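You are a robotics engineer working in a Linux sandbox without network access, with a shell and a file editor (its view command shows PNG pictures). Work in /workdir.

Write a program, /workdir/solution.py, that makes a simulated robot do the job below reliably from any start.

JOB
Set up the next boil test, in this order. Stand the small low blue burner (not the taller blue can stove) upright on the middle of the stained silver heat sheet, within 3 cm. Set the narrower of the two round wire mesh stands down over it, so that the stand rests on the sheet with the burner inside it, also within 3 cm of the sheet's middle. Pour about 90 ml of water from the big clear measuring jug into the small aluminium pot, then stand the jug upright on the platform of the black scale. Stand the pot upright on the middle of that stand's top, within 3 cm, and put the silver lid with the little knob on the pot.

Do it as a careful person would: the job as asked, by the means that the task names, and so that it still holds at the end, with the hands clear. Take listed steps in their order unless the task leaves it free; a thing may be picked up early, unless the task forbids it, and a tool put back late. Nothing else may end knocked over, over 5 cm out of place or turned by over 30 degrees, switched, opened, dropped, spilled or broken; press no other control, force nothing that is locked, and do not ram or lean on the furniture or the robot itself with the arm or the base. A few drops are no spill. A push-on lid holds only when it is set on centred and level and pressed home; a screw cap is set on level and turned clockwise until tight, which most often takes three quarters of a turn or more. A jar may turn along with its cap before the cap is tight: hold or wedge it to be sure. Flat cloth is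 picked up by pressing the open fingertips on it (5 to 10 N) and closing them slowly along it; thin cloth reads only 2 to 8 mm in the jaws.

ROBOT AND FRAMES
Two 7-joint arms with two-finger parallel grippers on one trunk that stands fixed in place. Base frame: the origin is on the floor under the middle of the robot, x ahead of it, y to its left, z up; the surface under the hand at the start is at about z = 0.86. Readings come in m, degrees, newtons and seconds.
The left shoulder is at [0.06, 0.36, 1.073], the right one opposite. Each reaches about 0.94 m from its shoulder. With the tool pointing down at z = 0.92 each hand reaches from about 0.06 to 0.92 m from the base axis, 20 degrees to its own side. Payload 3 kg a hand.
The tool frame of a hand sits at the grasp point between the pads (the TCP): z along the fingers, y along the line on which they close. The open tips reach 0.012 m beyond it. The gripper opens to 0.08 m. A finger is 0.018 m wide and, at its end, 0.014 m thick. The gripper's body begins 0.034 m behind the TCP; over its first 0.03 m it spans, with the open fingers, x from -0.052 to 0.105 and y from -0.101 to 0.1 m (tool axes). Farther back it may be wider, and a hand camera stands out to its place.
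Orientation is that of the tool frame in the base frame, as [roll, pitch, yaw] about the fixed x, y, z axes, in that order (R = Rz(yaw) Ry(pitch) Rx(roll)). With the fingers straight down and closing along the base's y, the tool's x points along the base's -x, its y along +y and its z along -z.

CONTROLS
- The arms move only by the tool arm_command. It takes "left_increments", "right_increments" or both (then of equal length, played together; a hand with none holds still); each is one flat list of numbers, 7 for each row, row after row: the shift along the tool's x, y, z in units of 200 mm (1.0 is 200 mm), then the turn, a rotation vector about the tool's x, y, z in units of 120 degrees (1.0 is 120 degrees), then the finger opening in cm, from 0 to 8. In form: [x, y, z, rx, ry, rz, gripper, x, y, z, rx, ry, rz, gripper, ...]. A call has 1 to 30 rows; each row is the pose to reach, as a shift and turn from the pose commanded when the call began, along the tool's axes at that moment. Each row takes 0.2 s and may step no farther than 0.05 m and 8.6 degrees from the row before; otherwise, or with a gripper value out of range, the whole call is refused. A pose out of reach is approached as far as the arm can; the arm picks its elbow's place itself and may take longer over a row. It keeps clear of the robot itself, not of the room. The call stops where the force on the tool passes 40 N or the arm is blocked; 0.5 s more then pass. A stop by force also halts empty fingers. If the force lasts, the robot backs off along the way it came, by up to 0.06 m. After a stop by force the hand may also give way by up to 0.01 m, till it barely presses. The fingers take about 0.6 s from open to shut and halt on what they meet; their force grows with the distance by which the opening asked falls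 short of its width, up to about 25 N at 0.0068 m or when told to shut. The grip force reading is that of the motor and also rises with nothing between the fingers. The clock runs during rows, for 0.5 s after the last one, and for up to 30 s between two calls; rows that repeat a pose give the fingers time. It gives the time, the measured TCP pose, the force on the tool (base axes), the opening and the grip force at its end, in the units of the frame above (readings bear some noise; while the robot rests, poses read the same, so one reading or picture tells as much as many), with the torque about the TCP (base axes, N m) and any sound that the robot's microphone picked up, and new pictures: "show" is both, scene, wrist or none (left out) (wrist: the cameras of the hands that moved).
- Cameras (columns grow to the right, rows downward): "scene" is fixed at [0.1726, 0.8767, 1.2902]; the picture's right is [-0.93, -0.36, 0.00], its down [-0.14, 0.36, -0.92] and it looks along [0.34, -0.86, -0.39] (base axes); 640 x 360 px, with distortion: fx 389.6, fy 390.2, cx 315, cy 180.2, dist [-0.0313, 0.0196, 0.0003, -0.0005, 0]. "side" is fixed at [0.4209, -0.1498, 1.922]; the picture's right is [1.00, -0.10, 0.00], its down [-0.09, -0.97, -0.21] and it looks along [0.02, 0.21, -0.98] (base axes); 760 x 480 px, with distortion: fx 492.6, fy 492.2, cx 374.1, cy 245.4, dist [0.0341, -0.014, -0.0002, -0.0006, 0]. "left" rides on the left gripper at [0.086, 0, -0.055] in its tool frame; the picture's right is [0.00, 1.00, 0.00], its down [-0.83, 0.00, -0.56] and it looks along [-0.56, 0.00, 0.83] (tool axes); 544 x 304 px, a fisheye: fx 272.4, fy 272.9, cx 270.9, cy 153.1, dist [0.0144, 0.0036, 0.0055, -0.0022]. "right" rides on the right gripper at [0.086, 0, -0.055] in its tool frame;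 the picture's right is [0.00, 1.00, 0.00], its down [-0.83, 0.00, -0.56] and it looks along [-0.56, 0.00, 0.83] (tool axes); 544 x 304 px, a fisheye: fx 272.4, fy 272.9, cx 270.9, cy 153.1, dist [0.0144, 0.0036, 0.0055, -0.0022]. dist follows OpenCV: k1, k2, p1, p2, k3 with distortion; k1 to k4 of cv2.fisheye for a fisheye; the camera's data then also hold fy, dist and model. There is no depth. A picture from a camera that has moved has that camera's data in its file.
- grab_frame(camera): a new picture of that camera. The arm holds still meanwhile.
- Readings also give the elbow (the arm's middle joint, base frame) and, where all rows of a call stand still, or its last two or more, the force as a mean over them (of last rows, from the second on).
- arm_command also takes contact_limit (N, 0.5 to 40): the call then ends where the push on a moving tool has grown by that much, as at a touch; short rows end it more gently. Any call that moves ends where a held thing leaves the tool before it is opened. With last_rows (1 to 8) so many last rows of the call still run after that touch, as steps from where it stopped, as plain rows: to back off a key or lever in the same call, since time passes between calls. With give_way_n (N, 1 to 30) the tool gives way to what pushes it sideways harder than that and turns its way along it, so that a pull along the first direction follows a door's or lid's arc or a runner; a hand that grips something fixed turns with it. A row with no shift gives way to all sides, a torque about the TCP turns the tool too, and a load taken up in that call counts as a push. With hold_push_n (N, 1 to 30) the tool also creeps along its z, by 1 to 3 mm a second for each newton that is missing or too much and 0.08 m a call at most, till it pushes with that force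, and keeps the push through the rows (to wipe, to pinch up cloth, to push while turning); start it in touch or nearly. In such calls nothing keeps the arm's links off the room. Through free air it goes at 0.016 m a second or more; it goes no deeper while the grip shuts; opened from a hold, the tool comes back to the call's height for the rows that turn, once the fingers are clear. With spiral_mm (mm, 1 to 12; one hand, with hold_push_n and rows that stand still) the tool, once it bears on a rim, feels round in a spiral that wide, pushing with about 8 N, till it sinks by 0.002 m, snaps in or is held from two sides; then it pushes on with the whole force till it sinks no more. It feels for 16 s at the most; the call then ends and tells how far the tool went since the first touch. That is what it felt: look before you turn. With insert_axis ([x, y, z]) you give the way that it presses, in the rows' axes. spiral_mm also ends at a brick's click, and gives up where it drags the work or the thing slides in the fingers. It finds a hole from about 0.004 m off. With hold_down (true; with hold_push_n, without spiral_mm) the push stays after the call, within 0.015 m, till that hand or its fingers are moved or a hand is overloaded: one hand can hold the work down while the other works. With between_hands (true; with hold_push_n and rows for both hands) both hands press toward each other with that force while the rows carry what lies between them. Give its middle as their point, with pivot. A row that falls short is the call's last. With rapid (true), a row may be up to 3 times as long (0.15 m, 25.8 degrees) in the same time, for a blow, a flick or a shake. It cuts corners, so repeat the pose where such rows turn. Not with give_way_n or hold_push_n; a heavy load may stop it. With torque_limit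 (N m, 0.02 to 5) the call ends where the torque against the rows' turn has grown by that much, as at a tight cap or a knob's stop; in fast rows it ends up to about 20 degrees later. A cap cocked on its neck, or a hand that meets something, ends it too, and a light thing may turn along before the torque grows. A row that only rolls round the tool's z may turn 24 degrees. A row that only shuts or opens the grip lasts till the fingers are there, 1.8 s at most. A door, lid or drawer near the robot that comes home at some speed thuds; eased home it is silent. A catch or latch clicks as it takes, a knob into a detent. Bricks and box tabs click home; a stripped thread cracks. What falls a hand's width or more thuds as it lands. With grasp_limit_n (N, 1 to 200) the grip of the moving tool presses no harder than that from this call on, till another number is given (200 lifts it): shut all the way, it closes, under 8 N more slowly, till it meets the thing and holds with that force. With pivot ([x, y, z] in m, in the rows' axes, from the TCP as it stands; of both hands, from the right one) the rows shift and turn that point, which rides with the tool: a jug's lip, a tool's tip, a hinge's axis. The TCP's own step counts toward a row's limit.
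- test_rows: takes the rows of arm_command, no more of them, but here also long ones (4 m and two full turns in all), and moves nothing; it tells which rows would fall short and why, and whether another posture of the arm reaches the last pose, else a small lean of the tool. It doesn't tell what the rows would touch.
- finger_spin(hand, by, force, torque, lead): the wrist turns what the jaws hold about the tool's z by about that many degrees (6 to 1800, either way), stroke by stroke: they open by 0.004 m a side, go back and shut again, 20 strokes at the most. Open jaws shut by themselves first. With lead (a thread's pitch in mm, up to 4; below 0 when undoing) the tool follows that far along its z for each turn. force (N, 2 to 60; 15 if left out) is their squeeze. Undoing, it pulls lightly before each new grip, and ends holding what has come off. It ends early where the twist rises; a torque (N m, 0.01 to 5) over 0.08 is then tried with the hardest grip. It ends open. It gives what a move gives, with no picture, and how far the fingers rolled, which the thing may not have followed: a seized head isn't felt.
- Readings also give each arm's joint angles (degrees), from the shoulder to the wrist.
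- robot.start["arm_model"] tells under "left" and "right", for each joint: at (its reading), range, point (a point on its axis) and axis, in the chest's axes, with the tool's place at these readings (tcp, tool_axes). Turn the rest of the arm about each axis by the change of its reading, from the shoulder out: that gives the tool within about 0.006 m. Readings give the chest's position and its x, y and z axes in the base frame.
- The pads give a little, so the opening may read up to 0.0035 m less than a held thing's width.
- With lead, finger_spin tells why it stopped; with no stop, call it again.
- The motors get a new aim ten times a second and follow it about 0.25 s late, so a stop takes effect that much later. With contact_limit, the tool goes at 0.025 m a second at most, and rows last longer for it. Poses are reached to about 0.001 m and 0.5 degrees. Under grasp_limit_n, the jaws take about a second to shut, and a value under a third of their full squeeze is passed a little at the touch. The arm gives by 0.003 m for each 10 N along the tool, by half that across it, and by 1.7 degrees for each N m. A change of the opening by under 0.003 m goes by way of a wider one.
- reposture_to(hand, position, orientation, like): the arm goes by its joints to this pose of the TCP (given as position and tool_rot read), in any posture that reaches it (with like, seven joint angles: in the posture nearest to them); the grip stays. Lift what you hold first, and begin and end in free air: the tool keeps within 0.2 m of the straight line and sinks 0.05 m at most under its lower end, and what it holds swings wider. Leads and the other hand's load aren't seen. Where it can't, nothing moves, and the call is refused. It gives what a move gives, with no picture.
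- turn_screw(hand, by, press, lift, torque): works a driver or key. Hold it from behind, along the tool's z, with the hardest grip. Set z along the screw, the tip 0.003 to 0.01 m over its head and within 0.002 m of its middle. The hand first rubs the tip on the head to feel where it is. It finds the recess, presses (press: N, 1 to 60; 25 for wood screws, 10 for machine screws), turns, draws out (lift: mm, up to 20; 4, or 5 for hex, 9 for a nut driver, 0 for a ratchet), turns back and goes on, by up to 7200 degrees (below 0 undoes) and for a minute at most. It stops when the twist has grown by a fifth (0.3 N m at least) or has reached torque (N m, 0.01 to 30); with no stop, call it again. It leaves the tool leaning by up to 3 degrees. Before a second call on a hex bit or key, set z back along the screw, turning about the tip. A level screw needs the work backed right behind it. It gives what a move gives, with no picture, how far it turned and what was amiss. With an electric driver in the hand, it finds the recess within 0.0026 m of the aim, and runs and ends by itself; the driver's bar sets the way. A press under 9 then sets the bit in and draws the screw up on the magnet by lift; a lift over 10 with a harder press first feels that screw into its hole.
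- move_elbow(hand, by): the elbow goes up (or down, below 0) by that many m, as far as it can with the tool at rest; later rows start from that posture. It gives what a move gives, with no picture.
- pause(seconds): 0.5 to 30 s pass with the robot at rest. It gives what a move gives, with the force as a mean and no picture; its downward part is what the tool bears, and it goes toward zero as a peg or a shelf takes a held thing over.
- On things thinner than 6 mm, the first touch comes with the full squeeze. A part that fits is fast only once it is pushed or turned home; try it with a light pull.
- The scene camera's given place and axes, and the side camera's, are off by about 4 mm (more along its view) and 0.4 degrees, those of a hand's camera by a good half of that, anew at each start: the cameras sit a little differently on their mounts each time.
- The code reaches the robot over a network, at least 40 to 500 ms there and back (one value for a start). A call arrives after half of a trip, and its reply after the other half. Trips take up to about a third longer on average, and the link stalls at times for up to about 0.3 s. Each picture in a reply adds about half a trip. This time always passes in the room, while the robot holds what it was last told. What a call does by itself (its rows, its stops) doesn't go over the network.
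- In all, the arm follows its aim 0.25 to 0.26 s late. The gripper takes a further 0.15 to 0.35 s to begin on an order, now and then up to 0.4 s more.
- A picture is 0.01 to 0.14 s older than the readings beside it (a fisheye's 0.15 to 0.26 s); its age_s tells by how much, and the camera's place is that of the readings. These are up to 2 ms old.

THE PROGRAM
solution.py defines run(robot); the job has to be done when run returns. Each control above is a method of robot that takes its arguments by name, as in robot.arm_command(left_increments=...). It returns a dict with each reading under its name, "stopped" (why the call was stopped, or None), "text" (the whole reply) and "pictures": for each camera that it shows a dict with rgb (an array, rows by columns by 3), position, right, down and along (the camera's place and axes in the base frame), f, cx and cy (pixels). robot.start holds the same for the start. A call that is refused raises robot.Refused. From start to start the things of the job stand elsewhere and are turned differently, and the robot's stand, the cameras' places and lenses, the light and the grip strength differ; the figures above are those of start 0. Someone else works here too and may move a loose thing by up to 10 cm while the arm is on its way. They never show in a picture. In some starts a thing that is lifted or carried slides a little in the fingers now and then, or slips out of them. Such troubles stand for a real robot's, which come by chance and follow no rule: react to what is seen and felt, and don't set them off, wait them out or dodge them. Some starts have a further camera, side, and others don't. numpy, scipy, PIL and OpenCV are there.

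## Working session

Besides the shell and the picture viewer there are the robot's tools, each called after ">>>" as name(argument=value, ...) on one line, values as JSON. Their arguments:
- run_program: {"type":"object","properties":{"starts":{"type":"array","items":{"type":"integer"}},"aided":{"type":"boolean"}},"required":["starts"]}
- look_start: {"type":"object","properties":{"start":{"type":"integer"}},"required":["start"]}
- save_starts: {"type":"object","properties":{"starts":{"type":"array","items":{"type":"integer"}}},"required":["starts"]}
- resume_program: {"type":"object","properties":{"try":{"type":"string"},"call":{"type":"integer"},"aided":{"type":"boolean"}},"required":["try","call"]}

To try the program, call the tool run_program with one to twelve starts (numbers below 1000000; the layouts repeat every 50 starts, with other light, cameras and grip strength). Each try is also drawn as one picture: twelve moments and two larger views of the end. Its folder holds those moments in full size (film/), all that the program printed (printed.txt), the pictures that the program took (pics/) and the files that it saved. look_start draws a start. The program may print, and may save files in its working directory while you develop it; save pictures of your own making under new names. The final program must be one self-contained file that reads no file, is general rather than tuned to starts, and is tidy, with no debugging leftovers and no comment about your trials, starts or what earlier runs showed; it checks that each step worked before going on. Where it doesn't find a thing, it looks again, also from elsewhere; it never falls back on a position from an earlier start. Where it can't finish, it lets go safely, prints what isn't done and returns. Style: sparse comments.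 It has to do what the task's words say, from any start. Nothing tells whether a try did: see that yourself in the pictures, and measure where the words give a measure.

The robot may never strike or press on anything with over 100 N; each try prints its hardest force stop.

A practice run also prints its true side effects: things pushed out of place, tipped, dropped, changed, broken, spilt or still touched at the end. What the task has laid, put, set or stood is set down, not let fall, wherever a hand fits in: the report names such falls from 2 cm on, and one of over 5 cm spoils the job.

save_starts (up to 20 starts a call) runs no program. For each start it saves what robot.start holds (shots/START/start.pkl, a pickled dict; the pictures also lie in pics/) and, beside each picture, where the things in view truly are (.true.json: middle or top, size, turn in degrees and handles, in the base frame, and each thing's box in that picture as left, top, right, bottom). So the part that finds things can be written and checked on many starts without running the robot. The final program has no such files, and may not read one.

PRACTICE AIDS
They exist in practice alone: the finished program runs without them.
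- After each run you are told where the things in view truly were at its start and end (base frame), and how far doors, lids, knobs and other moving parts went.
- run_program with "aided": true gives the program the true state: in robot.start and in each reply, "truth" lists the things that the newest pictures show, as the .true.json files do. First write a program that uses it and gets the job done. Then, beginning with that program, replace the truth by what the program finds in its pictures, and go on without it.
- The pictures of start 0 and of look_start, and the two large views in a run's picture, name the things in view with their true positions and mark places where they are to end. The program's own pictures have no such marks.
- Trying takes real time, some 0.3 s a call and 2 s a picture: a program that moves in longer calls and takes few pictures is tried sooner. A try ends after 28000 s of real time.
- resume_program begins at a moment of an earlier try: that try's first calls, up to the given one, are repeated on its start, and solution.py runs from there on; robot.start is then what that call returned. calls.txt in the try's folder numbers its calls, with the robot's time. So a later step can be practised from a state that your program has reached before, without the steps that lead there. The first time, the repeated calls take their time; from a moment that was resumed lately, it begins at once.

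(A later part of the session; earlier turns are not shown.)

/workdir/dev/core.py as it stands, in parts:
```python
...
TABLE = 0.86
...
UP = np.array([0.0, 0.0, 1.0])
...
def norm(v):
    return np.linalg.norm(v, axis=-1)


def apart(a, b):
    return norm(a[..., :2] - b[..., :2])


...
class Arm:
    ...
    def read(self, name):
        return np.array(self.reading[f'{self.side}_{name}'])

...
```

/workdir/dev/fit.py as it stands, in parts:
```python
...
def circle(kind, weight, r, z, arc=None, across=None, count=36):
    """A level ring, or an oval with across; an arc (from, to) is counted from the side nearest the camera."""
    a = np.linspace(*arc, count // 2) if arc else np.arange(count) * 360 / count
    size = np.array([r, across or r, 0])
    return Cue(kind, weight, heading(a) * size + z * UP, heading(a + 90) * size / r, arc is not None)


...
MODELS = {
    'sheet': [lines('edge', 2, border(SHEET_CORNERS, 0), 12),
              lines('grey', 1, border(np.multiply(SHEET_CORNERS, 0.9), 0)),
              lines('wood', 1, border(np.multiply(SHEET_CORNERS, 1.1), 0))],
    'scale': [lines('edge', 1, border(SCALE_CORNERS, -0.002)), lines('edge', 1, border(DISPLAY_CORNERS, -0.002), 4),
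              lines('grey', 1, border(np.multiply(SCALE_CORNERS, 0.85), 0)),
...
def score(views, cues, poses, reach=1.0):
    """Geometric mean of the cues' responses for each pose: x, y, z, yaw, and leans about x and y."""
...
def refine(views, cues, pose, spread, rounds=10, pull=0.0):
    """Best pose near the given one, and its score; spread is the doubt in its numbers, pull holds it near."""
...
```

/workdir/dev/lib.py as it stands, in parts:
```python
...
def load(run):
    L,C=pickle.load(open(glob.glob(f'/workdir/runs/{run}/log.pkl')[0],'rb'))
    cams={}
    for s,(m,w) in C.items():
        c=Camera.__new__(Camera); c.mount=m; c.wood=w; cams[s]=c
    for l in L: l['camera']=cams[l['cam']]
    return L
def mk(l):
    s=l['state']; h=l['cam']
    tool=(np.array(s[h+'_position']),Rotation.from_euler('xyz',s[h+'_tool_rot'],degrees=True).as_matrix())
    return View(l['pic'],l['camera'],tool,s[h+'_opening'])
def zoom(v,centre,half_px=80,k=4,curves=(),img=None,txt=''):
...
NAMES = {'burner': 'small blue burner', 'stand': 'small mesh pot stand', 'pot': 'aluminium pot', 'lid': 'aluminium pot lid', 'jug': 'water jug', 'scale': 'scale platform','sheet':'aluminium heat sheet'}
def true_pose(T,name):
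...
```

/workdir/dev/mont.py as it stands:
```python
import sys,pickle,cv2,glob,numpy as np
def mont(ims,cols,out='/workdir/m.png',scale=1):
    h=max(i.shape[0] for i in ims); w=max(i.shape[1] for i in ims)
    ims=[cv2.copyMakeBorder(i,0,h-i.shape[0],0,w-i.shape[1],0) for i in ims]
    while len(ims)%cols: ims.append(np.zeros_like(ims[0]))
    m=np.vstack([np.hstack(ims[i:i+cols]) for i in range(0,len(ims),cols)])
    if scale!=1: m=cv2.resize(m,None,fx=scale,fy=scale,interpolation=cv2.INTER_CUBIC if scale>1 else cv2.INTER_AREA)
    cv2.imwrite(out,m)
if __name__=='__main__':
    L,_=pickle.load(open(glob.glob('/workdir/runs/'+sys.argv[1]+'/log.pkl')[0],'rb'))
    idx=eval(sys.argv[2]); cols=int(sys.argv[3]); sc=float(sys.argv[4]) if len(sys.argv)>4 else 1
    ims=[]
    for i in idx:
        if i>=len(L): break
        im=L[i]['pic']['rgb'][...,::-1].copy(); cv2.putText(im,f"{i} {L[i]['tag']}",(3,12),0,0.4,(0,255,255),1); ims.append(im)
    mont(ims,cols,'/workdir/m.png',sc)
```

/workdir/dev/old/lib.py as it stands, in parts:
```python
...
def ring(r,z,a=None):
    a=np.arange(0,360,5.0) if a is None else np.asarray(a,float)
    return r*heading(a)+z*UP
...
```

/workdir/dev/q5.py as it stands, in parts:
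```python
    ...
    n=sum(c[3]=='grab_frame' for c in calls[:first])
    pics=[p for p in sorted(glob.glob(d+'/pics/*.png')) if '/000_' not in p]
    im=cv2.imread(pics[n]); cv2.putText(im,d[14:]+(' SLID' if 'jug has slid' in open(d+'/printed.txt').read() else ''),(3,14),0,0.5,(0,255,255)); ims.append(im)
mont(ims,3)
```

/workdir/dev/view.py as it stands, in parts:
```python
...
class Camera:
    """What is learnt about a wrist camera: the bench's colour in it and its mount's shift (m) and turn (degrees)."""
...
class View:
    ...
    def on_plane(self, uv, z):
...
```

View /workdir/m.png

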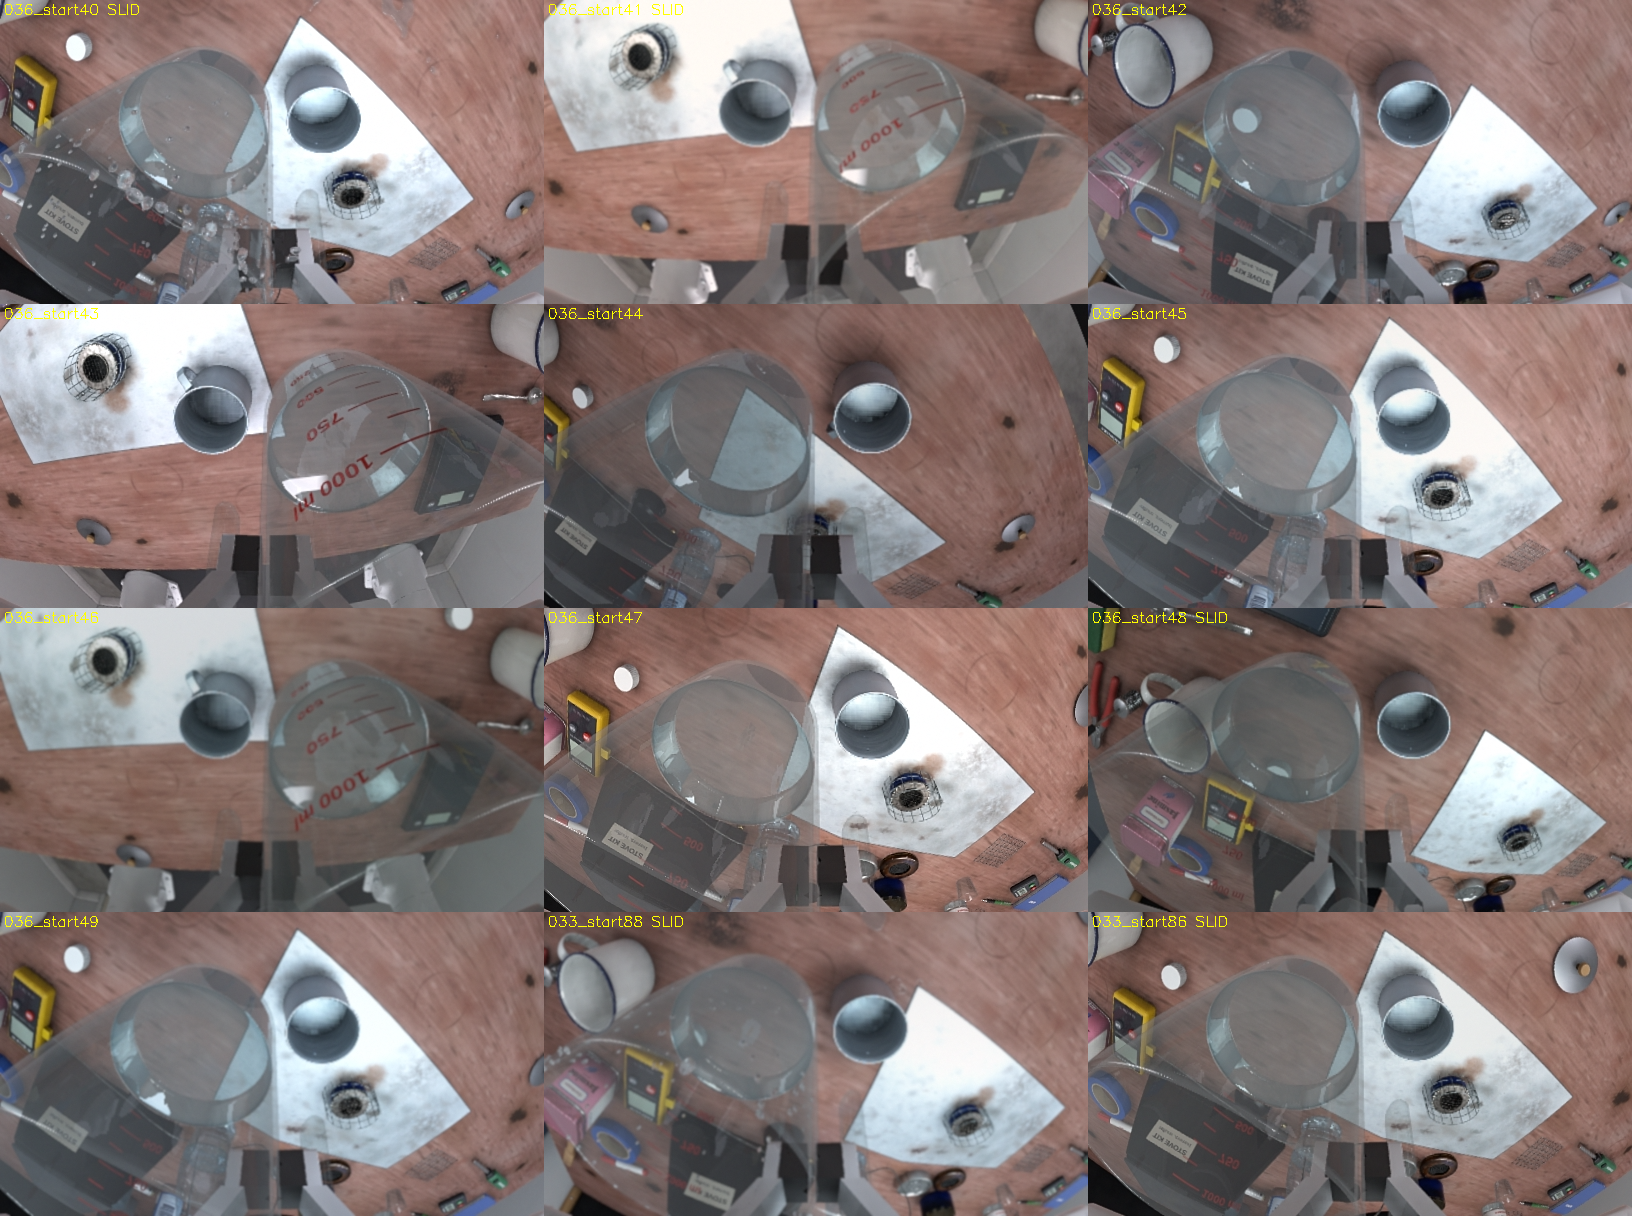

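```bash
cd /workdir/dev; cat > q6.py <<'E'
from lib import *
import json
n=0
for d in sorted(glob.glob('/workdir/runs/*')):
    try: C=pickle.load(open(d+'/calls.pkl','rb'))
    except Exception: continue
    prev=None; held=False; used=False
    for i,(k,kw,r) in enumerate(C):
        if 'right_position' not in r: continue
        t={x['name']:x for x in r.get('truth') or []}.get(NAMES['jug'])
        if k=='arm_command' and 'right_increments' in kw:
            h=kw['right_increments'][6]==0
            if h and not held: t0=r['time']; prev=None; used=True
            held=h
        if not held or not t: continue
        p=np.array(r['right_position']); R=Rotation.from_euler('xyz',r['right_tool_rot'],degrees=True).as_matrix()
        rel=R.T@(np.array(t['centre'])-p)
        if prev is not None and norm(rel-prev[0])>0.003:
            print(d[14:],'t %.0f..%.0f'%(prev[1]-t0,r['time']-t0),k[:5],'slide',(rel-prev[0])*1000,'tcp z %.0f->%.0f'%(prev[2][2]*1000-975,p[2]*1000-975),'dxy %.0f'%(1000*apart(p,prev[2])),'open',prev[3],r['right_opening'],'F',r['right_finger_force'],'tilt',t.get('tilt'),[l for l in r['text'].split('\n') if 'sound' in l])
        prev=(rel,r['time'],p,r['right_opening'])
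    n+=used
print(n)
E
python3 q6.py | tail -32
python3 - <<'E'
from lib import *
import json
for n,pts in (('159_right',[(415,122),(370,110),(350,155),(310,215),(300,90)]),('214_right',[(430,235),(425,200)])):
    c=json.load(open(f'/workdir/runs/036_start40/pics/{n}.json')); c['rgb']=cv2.imread(f'/workdir/runs/036_start40/pics/{n}.png')[...,::-1]
    for k in ('position','right','down','along'): c[k]=np.array(c[k])
    v=View(c,Camera(c),(c['position']-[0,0,1],np.eye(3)),0.01); print(n,c['position'],v.on_plane(np.array(pts,float),TABLE)[:,:2].round(2).tolist())
E
```

```text
014_start0 t 347..348 arm_c slide [ 0.33 -0.66  3.9 ] tcp z 58->57 dxy 1 open 0.0475 0.0468 F 21.3 tilt 4 []
014_start1 t 0..2 arm_c slide [-0.13  1.69  3.5 ] tcp z 1->15 dxy 1 open 0.0485 0.0479 F 28.8 tilt 1 []
014_start1 t 124..131 arm_c slide [0.42 0.74 3.47] tcp z 90->111 dxy 19 open 0.0478 0.0476 F 27.9 tilt 12 []
015_start22 t 0..2 arm_c slide [-0.63  1.47  3.42] tcp z 1->16 dxy 1 open 0.0484 0.0483 F 24.8 tilt 2 []
015_start24 t 0..2 arm_c slide [ 0.07 -2.15  3.62] tcp z 0->15 dxy 1 open 0.0485 0.048 F 35.1 tilt 2 []
015_start35 t 225..232 arm_c slide [-0.25  2.02  4.02] tcp z 79->83 dxy 60 open 0.0479 0.0478 F 31.1 tilt 62 []
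018_start20 t 0..2 arm_c slide [0.31 2.42 5.92] tcp z 2->17 dxy 1 open 0.0485 0.0479 F 20.9 tilt 3 []
018_start20 t 3..8 arm_c slide [0.39 1.34 6.8 ] tcp z 16->102 dxy 248 open 0.0479 0.0471 F 19.5 tilt 4 []
018_start20 t 219..224 arm_c slide [-0.49  0.26  3.02] tcp z 158->109 dxy 35 open 0.0468 0.0466 F 18.5 tilt 4 []
018_start26 t 6..12 arm_c slide [0.17 3.44 7.21] tcp z 76->100 dxy 153 open 0.048 0.0478 F 40.6 tilt 3 []
018_start35 t 3..5 arm_c slide [0.18 1.61 5.51] tcp z 15->75 dxy 1 open 0.048 0.0478 F 31.0 tilt 3 []
018_start35 t 11..13 arm_c slide [0.44 0.6  3.21] tcp z 98->98 dxy 51 open 0.0478 0.0473 F 29.7 tilt 4 []
018_start35 t 624..628 arm_c slide [ 68.9  -11.98 141.92] tcp z 156->147 dxy 29 open 0.0461 0.0002 F 25.0 tilt 86 []
018_start35 t 631..633 arm_c slide [  0.13 -24.84  59.85] tcp z 147->212 dxy 1 open 0.0002 0.0002 F 25.5 tilt 86 []
018_start35 t 633..635 arm_c slide [-100.4   151.98  -71.91] tcp z 212->123 dxy 47 open 0.0002 0.0002 F 25.1 tilt 86 []
018_start35 t 636..640 arm_c slide [-83.56  19.3  -23.16] tcp z 123->122 dxy 45 open 0.0002 0.0002 F 25.5 tilt 86 []
018_start35 t 641..647 arm_c slide [-105.27  118.48   55.94] tcp z 122->195 dxy 285 open 0.0002 0.0002 F 24.9 tilt 86 []
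018_start35 t 648..651 arm_c slide [ 118.67 -119.73   25.21] tcp z 194->194 dxy 171 open 0.0002 0.0002 F 24.3 tilt 86 []
018_start35 t 652..656 arm_c slide [-226.84  196.2   -47.98] tcp z 194->195 dxy 307 open 0.0002 0.0002 F 24.5 tilt 86 []
018_start35 t 658..662 arm_c slide [  78.64 -170.61   17.42] tcp z 195->196 dxy 200 open 0.0002 0.0002 F 24.9 tilt 86 []
018_start35 t 663..668 arm_c slide [ 79.94 294.55  35.82] tcp z 195->184 dxy 256 open 0.0002 0.0002 F 25.0 tilt 86 []
018_start5 t 0..2 arm_c slide [-0.29  2.18  5.62] tcp z 1->16 dxy 1 open 0.0487 0.0479 F 18.3 tilt 2 []
018_start5 t 214..221 arm_c slide [ 1.67 -0.3   3.53] tcp z 92->94 dxy 13 open 0.0479 0.0474 F 18.1 tilt 58 []
018_start5 t 385..390 arm_c slide [0.23 1.32 6.8 ] tcp z 102->43 dxy 324 open 0.0474 0.0464 F 16.6 tilt 4 []
019_start26 t 44..50 arm_c slide [-3.03  0.1   0.33] tcp z 145->145 dxy 0 open 0.0044 0.004 F 41.3 tilt 4 []
021_start31 t 0..2 arm_c slide [ 0.37  1.17 12.63] tcp z 0->14 dxy 1 open 0.0029 0.0029 F 20.5 tilt 0 []
021_start31 t 108..115 arm_c slide [ 3.81  0.24 -1.84] tcp z 104->74 dxy 136 open 0.0029 0.0029 F 21.0 tilt 56 []
022_start4 t 111..115 arm_c slide [ 3.35 -0.32  0.88] tcp z 58->49 dxy 6 open 0.0028 0.0028 F 26.6 tilt 60 []
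033_start86 t 0..2 arm_c slide [-1.58  0.28 10.97] tcp z -0->14 dxy 2 open 0.0034 0.0029 F 39.9 tilt 1 []
033_start88 t 3..5 arm_c slide [-0.46 17.83 24.37] tcp z 14->73 dxy 1 open 0.003 0.0082 F 4.0 tilt 17 []
033_start88 t 5..9 arm_c slide [  0.61 -17.18   1.43] tcp z 73->98 dxy 255 open 0.0082 0.003 F 25.0 tilt 0 []
103
159_right [ 0.22 -0.06  1.06] [[0.29, 0.07], [0.29, 0.03], [0.33, 0.03], [0.42, 0.02], [0.29, -0.03]]
214_right [ 0.36 -0.28  1.06] [[0.43, 0.03], [0.4, -0.04]]
```

```bash
cd /workdir/dev; cat > q7.py <<'E'
from lib import *
import json
def view(p):
    c=json.load(open(p[:-4]+'.json')); c['rgb']=cv2.imread(p)[...,::-1].copy()
    for k in ('position','right','down','along'): c[k]=np.array(c[k])
    cam=Camera(c)
    return View(c,cam,(c['position']+[0,0,1],np.eye(3)),0.01)
ends=[];pots=[]
for s in range(40,50):
    d=f'/workdir/runs/036_start{s}'
    pics=[p for p in sorted(glob.glob(d+'/pics/*.png')) if '/000_' not in p]
    last=cv2.imread(pics[-1])[:, 120:424]; f=cv2.imread(sorted(glob.glob(d+'/film/*.png'))[-1])
    f=cv2.resize(f[120:272,170:422],None,fx=2,fy=2,interpolation=cv2.INTER_CUBIC)
    im=np.hstack([last,f]); cv2.putText(im,str(s),(3,16),0,0.6,(0,255,255),2); ends.append(im)
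    i=max(k for k,p in enumerate(pics) if 'right' in p)
    v=view(pics[i+2]); v.free[:]=1
    c=v.on_plane(np.array([272.,165.]),TABLE+0.058)
    rim=MODELS['pot'][:2]
    best=max((refine([v],rim,np.array([c[0]+dx,c[1]+dy,TABLE+0.001,0,0,0]),[0.006,0.006,0.002,0,0,0]) for dx in (-.015,0,.015) for dy in (-.015,0,.015)),key=lambda f:f[1])
    p=best[0]
    zs=np.arange(0.02,0.045,0.0002)
    sc=[score([v],[circle('edge',1,0.0311,z,(125,235),count=80)],p[None])[0] for z in zs]
    z=zs[np.argmax(sc)]
    print(s,'rim fit %.2f'%best[1],'level %.1f mm'%(z*1000),'score %.2f'%max(sc),'=> %.0f ml'%((z-0.0015)*np.pi*0.0311**2*1e6), open(d+'/printed.txt').read().split('weight:')[1].strip())
    pots.append(zoom(v,p[:3]+0.045*UP,90,1.8,[p[:3]+ring(0.0311,z,24),p[:3]+ring(0.0322,0.058,24)],txt=str(s)))
mont(ends,2,'/workdir/m.png'); mont(pots,5,'/workdir/m2.png')
E
python3 q7.py
```

```text
40 rim fit 0.53 level 29.2 mm score 0.29 => 84 ml 92 ml
41 rim fit 0.55 level 28.8 mm score 0.35 => 83 ml 88 ml
42 rim fit 0.64 level 28.0 mm score 0.36 => 81 ml 91 ml
43 rim fit 0.53 level 28.4 mm score 0.36 => 82 ml 90 ml
44 rim fit 0.66 level 27.2 mm score 0.44 => 78 ml 87 ml
45 rim fit 0.51 level 27.6 mm score 0.28 => 79 ml 90 ml
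46 rim fit 0.53 level 26.8 mm score 0.28 => 77 ml 86 ml
47 rim fit 0.52 level 28.2 mm score 0.31 => 81 ml 89 ml
48 rim fit 0.67 level 29.6 mm score 0.46 => 85 ml 88 ml
49 rim fit 0.50 level 32.8 mm score 0.25 => 95 ml 99 ml
```

View /workdir/m.png

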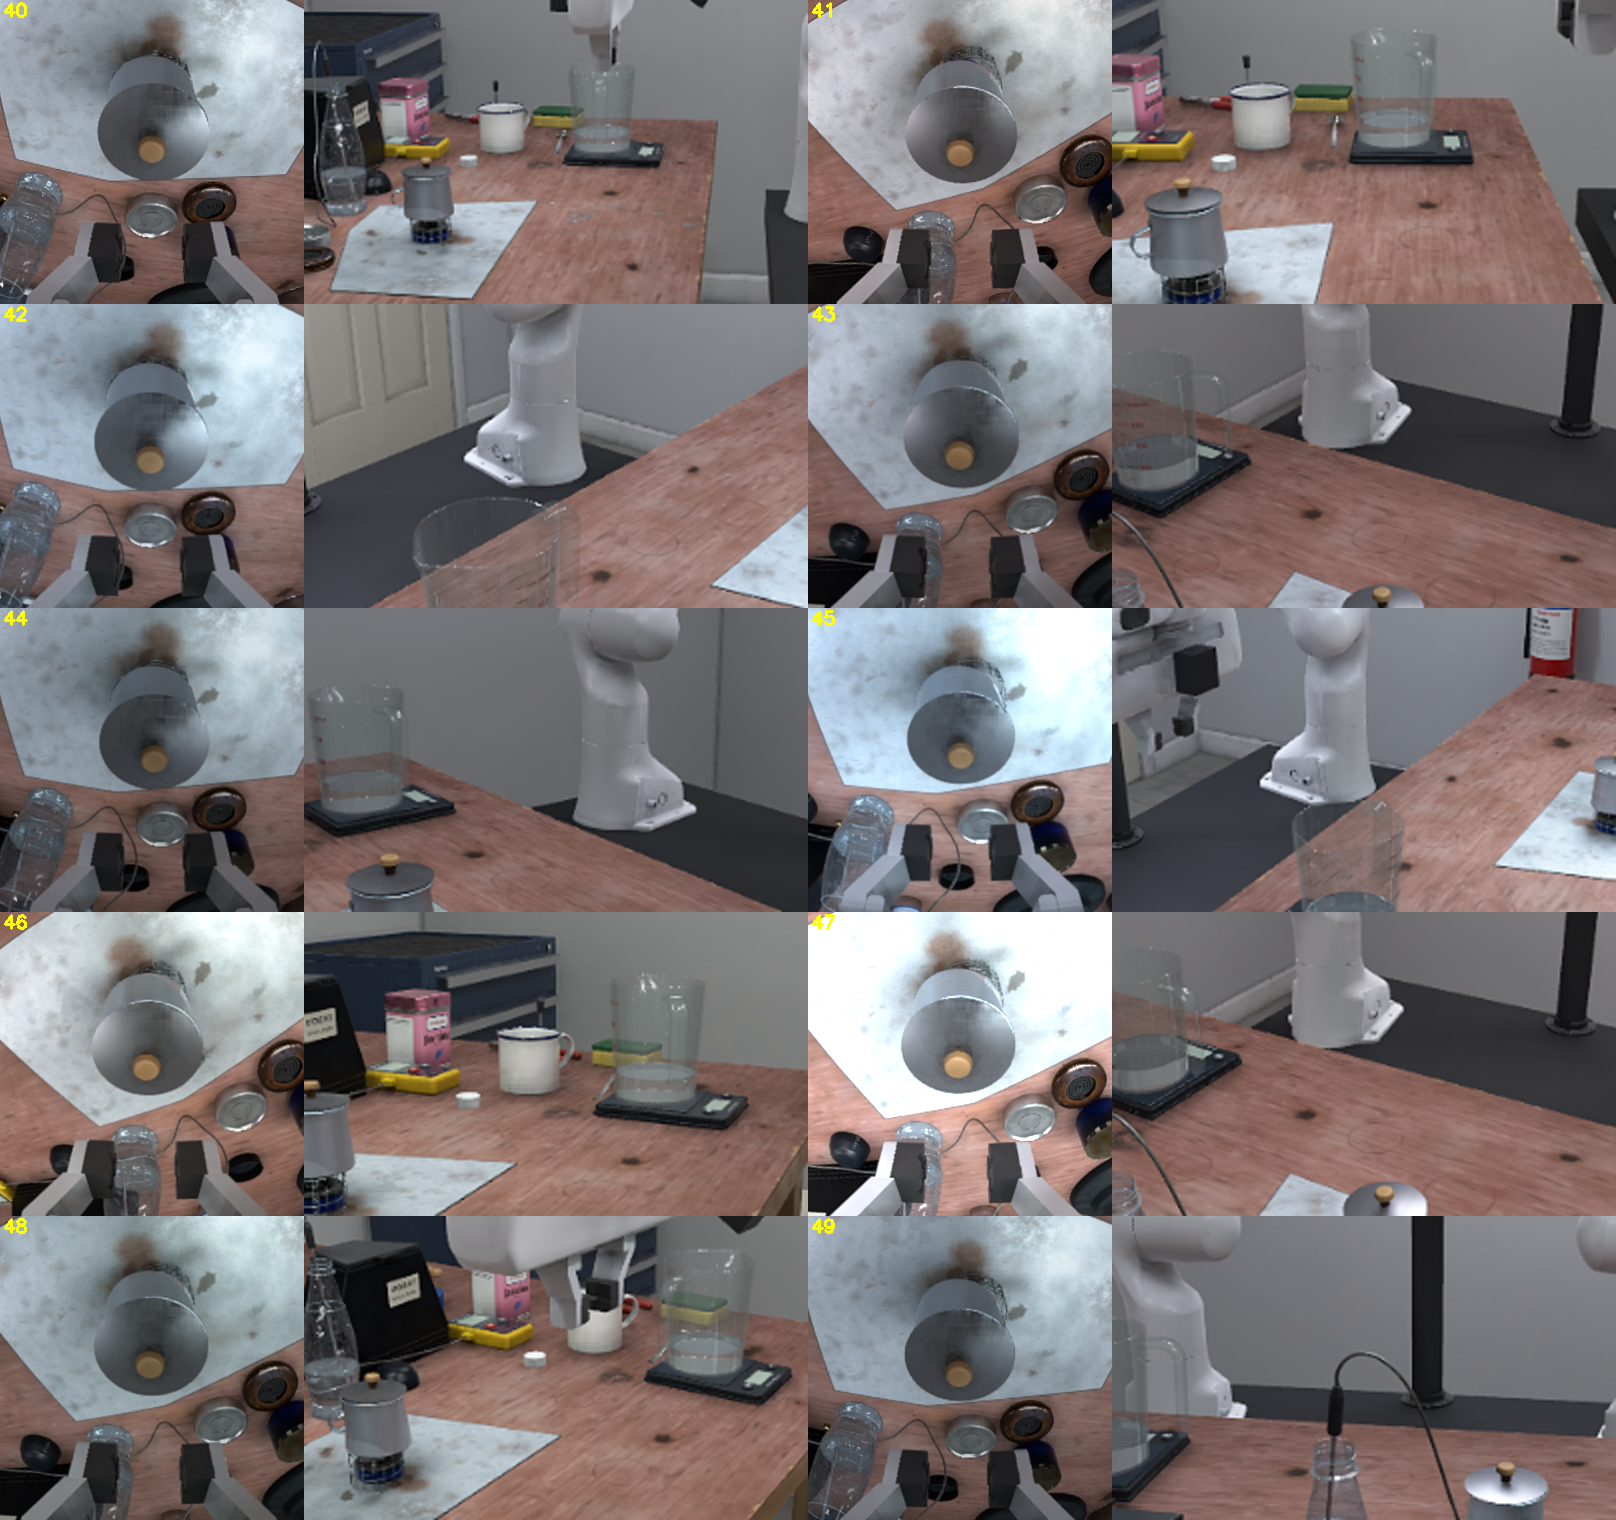

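View /workdir/m2.png

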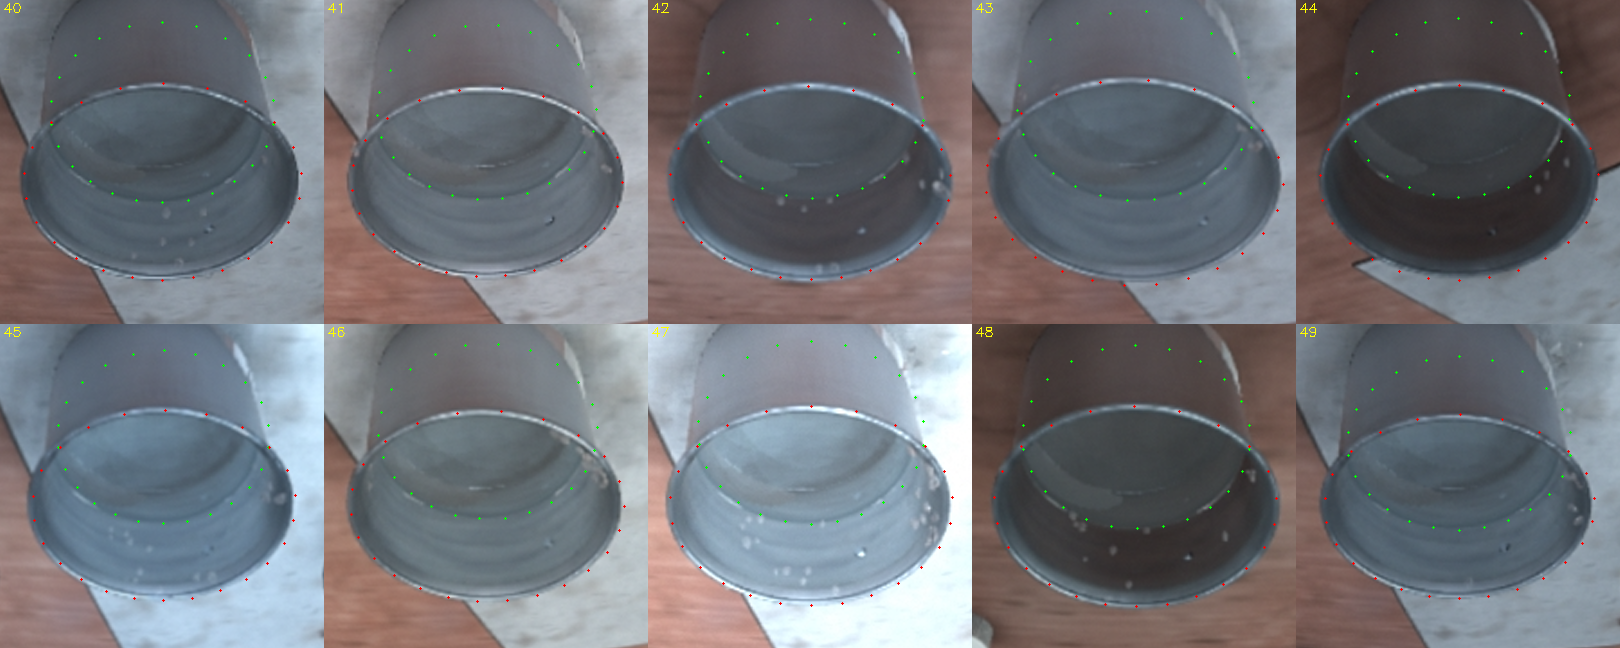

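```bash
cd /workdir/dev; cat > q8.py <<'E'
from lib import *
out=[]
for d in sorted(glob.glob('/workdir/runs/03[345]*')+glob.glob('/workdir/runs/028*')):
    L=load(d.split('/')[-1]); i=max(k for k,l in enumerate(L) if l['cam']=='right')
    res=[]
    for l in L[i+1:i+3]:
        if not l['tag'].startswith('look<hold'): continue
        v=mk(l); p=true_pose(l['truth'],'pot')
        p=refine([v],MODELS['pot'][:2],p,[0.001,0.001,0,0,0,0])[0]
        zs=np.arange(0.022,0.04,0.0002)
        sc=[score([v],[circle('edge',1,0.0311,z,(125,235),count=80),],p[None])[0] for z in zs]
        res.append(zs[np.argmax(sc)]*1000)
    if res: out.append((L[-1]['water'],res[-1]))
o=np.array(out); print(len(o)); print(o[np.argsort(o[:,0])].round(1).tolist())
print('mean weight',o[:,0].mean(),'level',np.median(o[:,1]),'ml per mm',np.pi*31.1**2/1000,'corr',np.corrcoef(o.T)[0,1])
E
python3 q8.py; grep -n -i -o '"[a-z_ ]*":' /workdir/shots/0/pics/*left*.true.json 2>/dev/null | cut -d: -f2 | sort | uniq -c | sort -rn | head -20; python3 - <<'E'
import pickle
C=pickle.load(open('/workdir/runs/034_start102/calls.pkl','rb'))
for k,kw,r in C[::-1]:
    t=[x for x in r.get('truth') or [] if x['name'] in('aluminium pot','water jug')]
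    if t: print(t); break
E
```

```text
35
[[83.6, 28.8], [84.9, 28.4], [86.1, 28.4], [86.1, 29.2], [86.3, 28.6], [86.8, 27.0], [87.0, 28.6], [87.3, 29.4], [87.3, 28.8], [88.0, 28.4], [88.2, 28.2], [88.2, 28.6], [88.7, 27.8], [89.7, 32.2], [89.7, 29.8], [89.9, 30.8], [90.4, 30.2], [90.6, 32.6], [90.9, 32.2], [91.1, 30.4], [91.6, 30.8], [91.7, 24.4], [91.9, 30.6], [92.1, 30.2], [92.3, 30.4], [92.8, 31.8], [93.6, 32.4], [94.0, 31.2], [94.1, 30.0], [95.7, 31.4], [95.8, 30.2], [96.5, 31.6], [97.9, 31.6], [98.5, 26.8], [98.9, 28.2]]
mean weight 90.80141740692198 level 29.99999999999995 ml per mm 3.038579830478584 corr 0.29917455527714915
     16 "name"
     14 "centre"
     13 "yaw"
     13 "size"
     13 "box"
     11 "tilt"
     11 "foot_top_z"
      4 "handles"
      2 "top"
      2 "shut_open"
      2 "now"
      2 "moves"
      2 "axis"
      1 "top_z"
      1 "time_s"
      1 "things"
      1 "pivot"
      1 "corners"
[{'name': 'water jug', 'centre': [0.512, -0.255, 0.95], 'size': [0.173, 0.12, 0.145], 'yaw': 86.0, 'tilt': 0, 'foot_top_z': [0.878, 1.023], 'handles': [[0.517, -0.174, 0.958]]}, {'name': 'aluminium pot', 'centre': [0.692, 0.173, 0.928], 'size': [0.068, 0.078, 0.059], 'yaw': -125.0, 'tilt': 0, 'foot_top_z': [0.898, 0.957]}]
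```

```bash
cd /workdir/dev; python3 - <<'E'
import cv2,glob
from mont import mont
for s,out in ((42,'m'),(43,'m2')):
    d=f'/workdir/runs/036_start{s}'
    pics=[p for p in sorted(glob.glob(d+'/pics/*.png')) if '/000_' not in p]
    t=[l.split()[1] for l in open(d+'/calls.txt') if 'grab' in l]
    ims=[]
    for p,tt in list(zip(pics,t))[6:]:
        im=cv2.resize(cv2.imread(p),None,fx=0.5,fy=0.5,interpolation=cv2.INTER_AREA); cv2.putText(im,p.split('/')[-1][:5]+' '+tt,(3,12),0,0.4,(0,255,255)); ims.append(im)
    mont(ims,6,f'/workdir/{out}.png')
E
```

```text
(no output)
```

View /workdir/m.png

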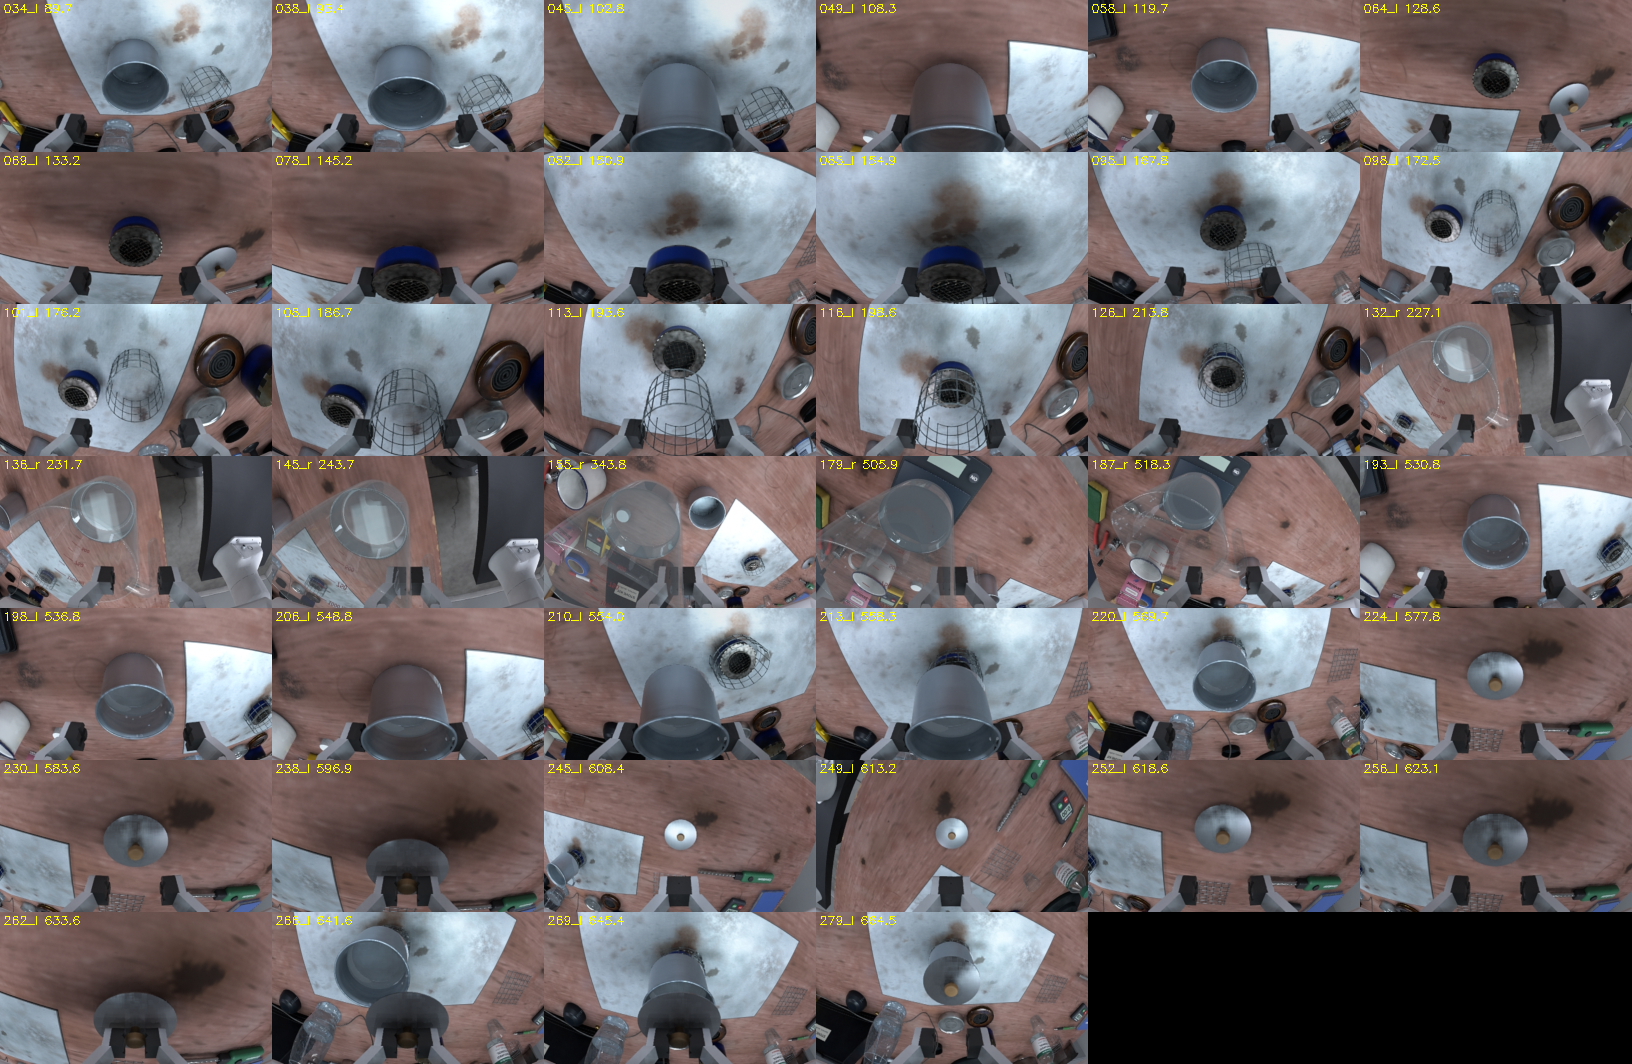

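View /workdir/m2.png

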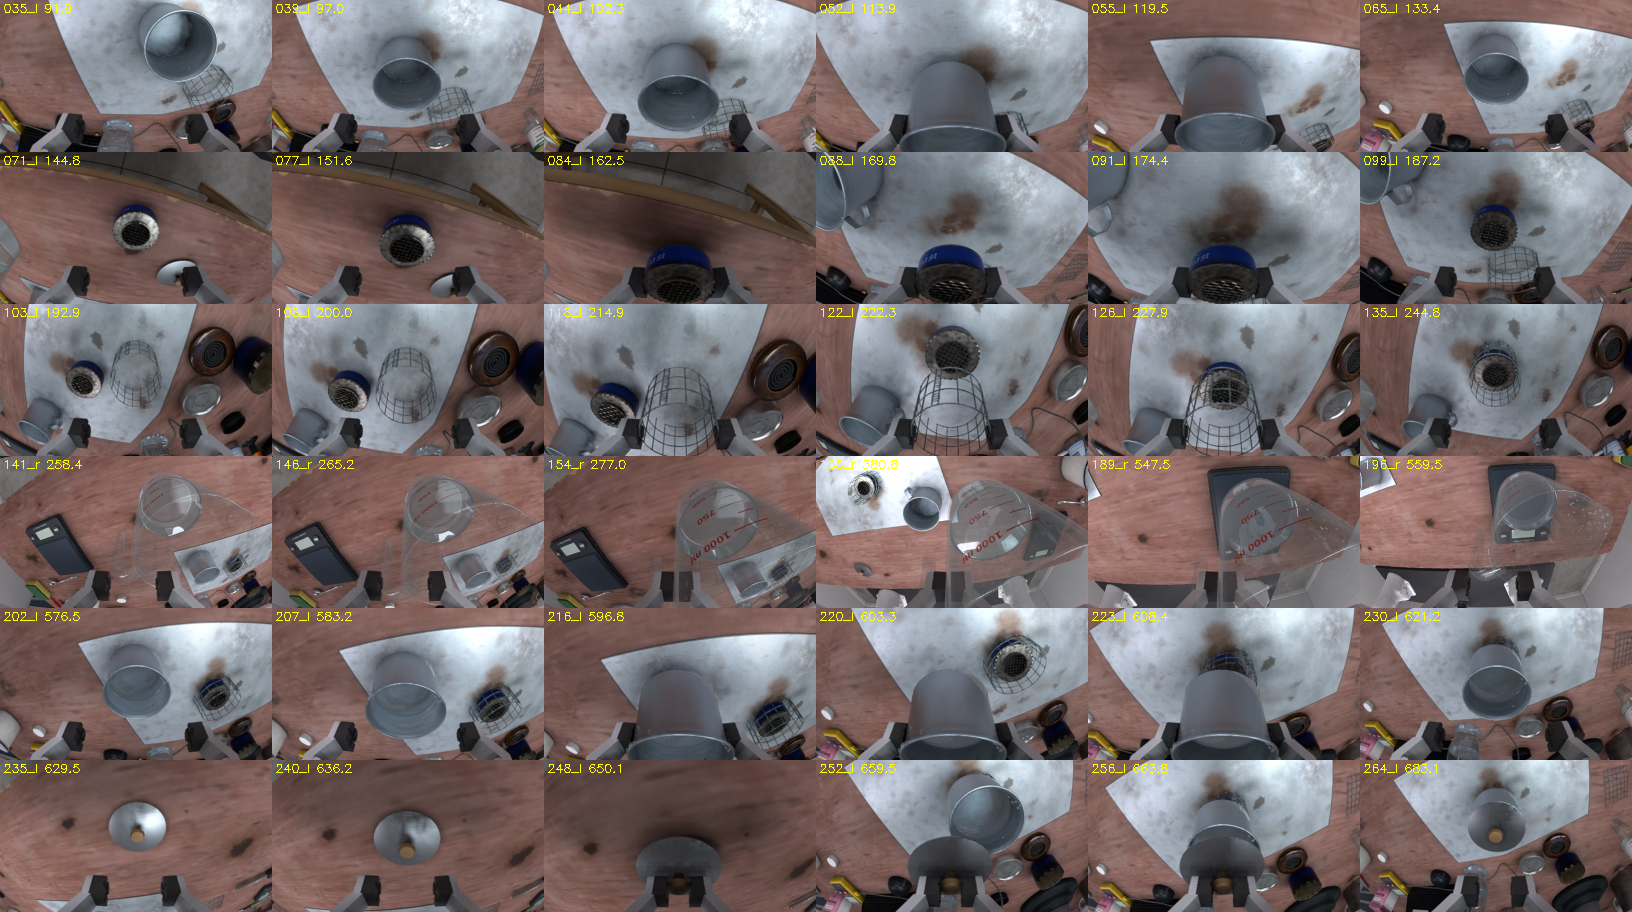

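```bash
cd /workdir; md5sum solution.py runs/036_start49/solution.py dev/old/final_036.py
```

```text
58b6045acdc40de659dece74452fe589  solution.py
58b6045acdc40de659dece74452fe589  runs/036_start49/solution.py
58b6045acdc40de659dece74452fe589  dev/old/final_036.py
```

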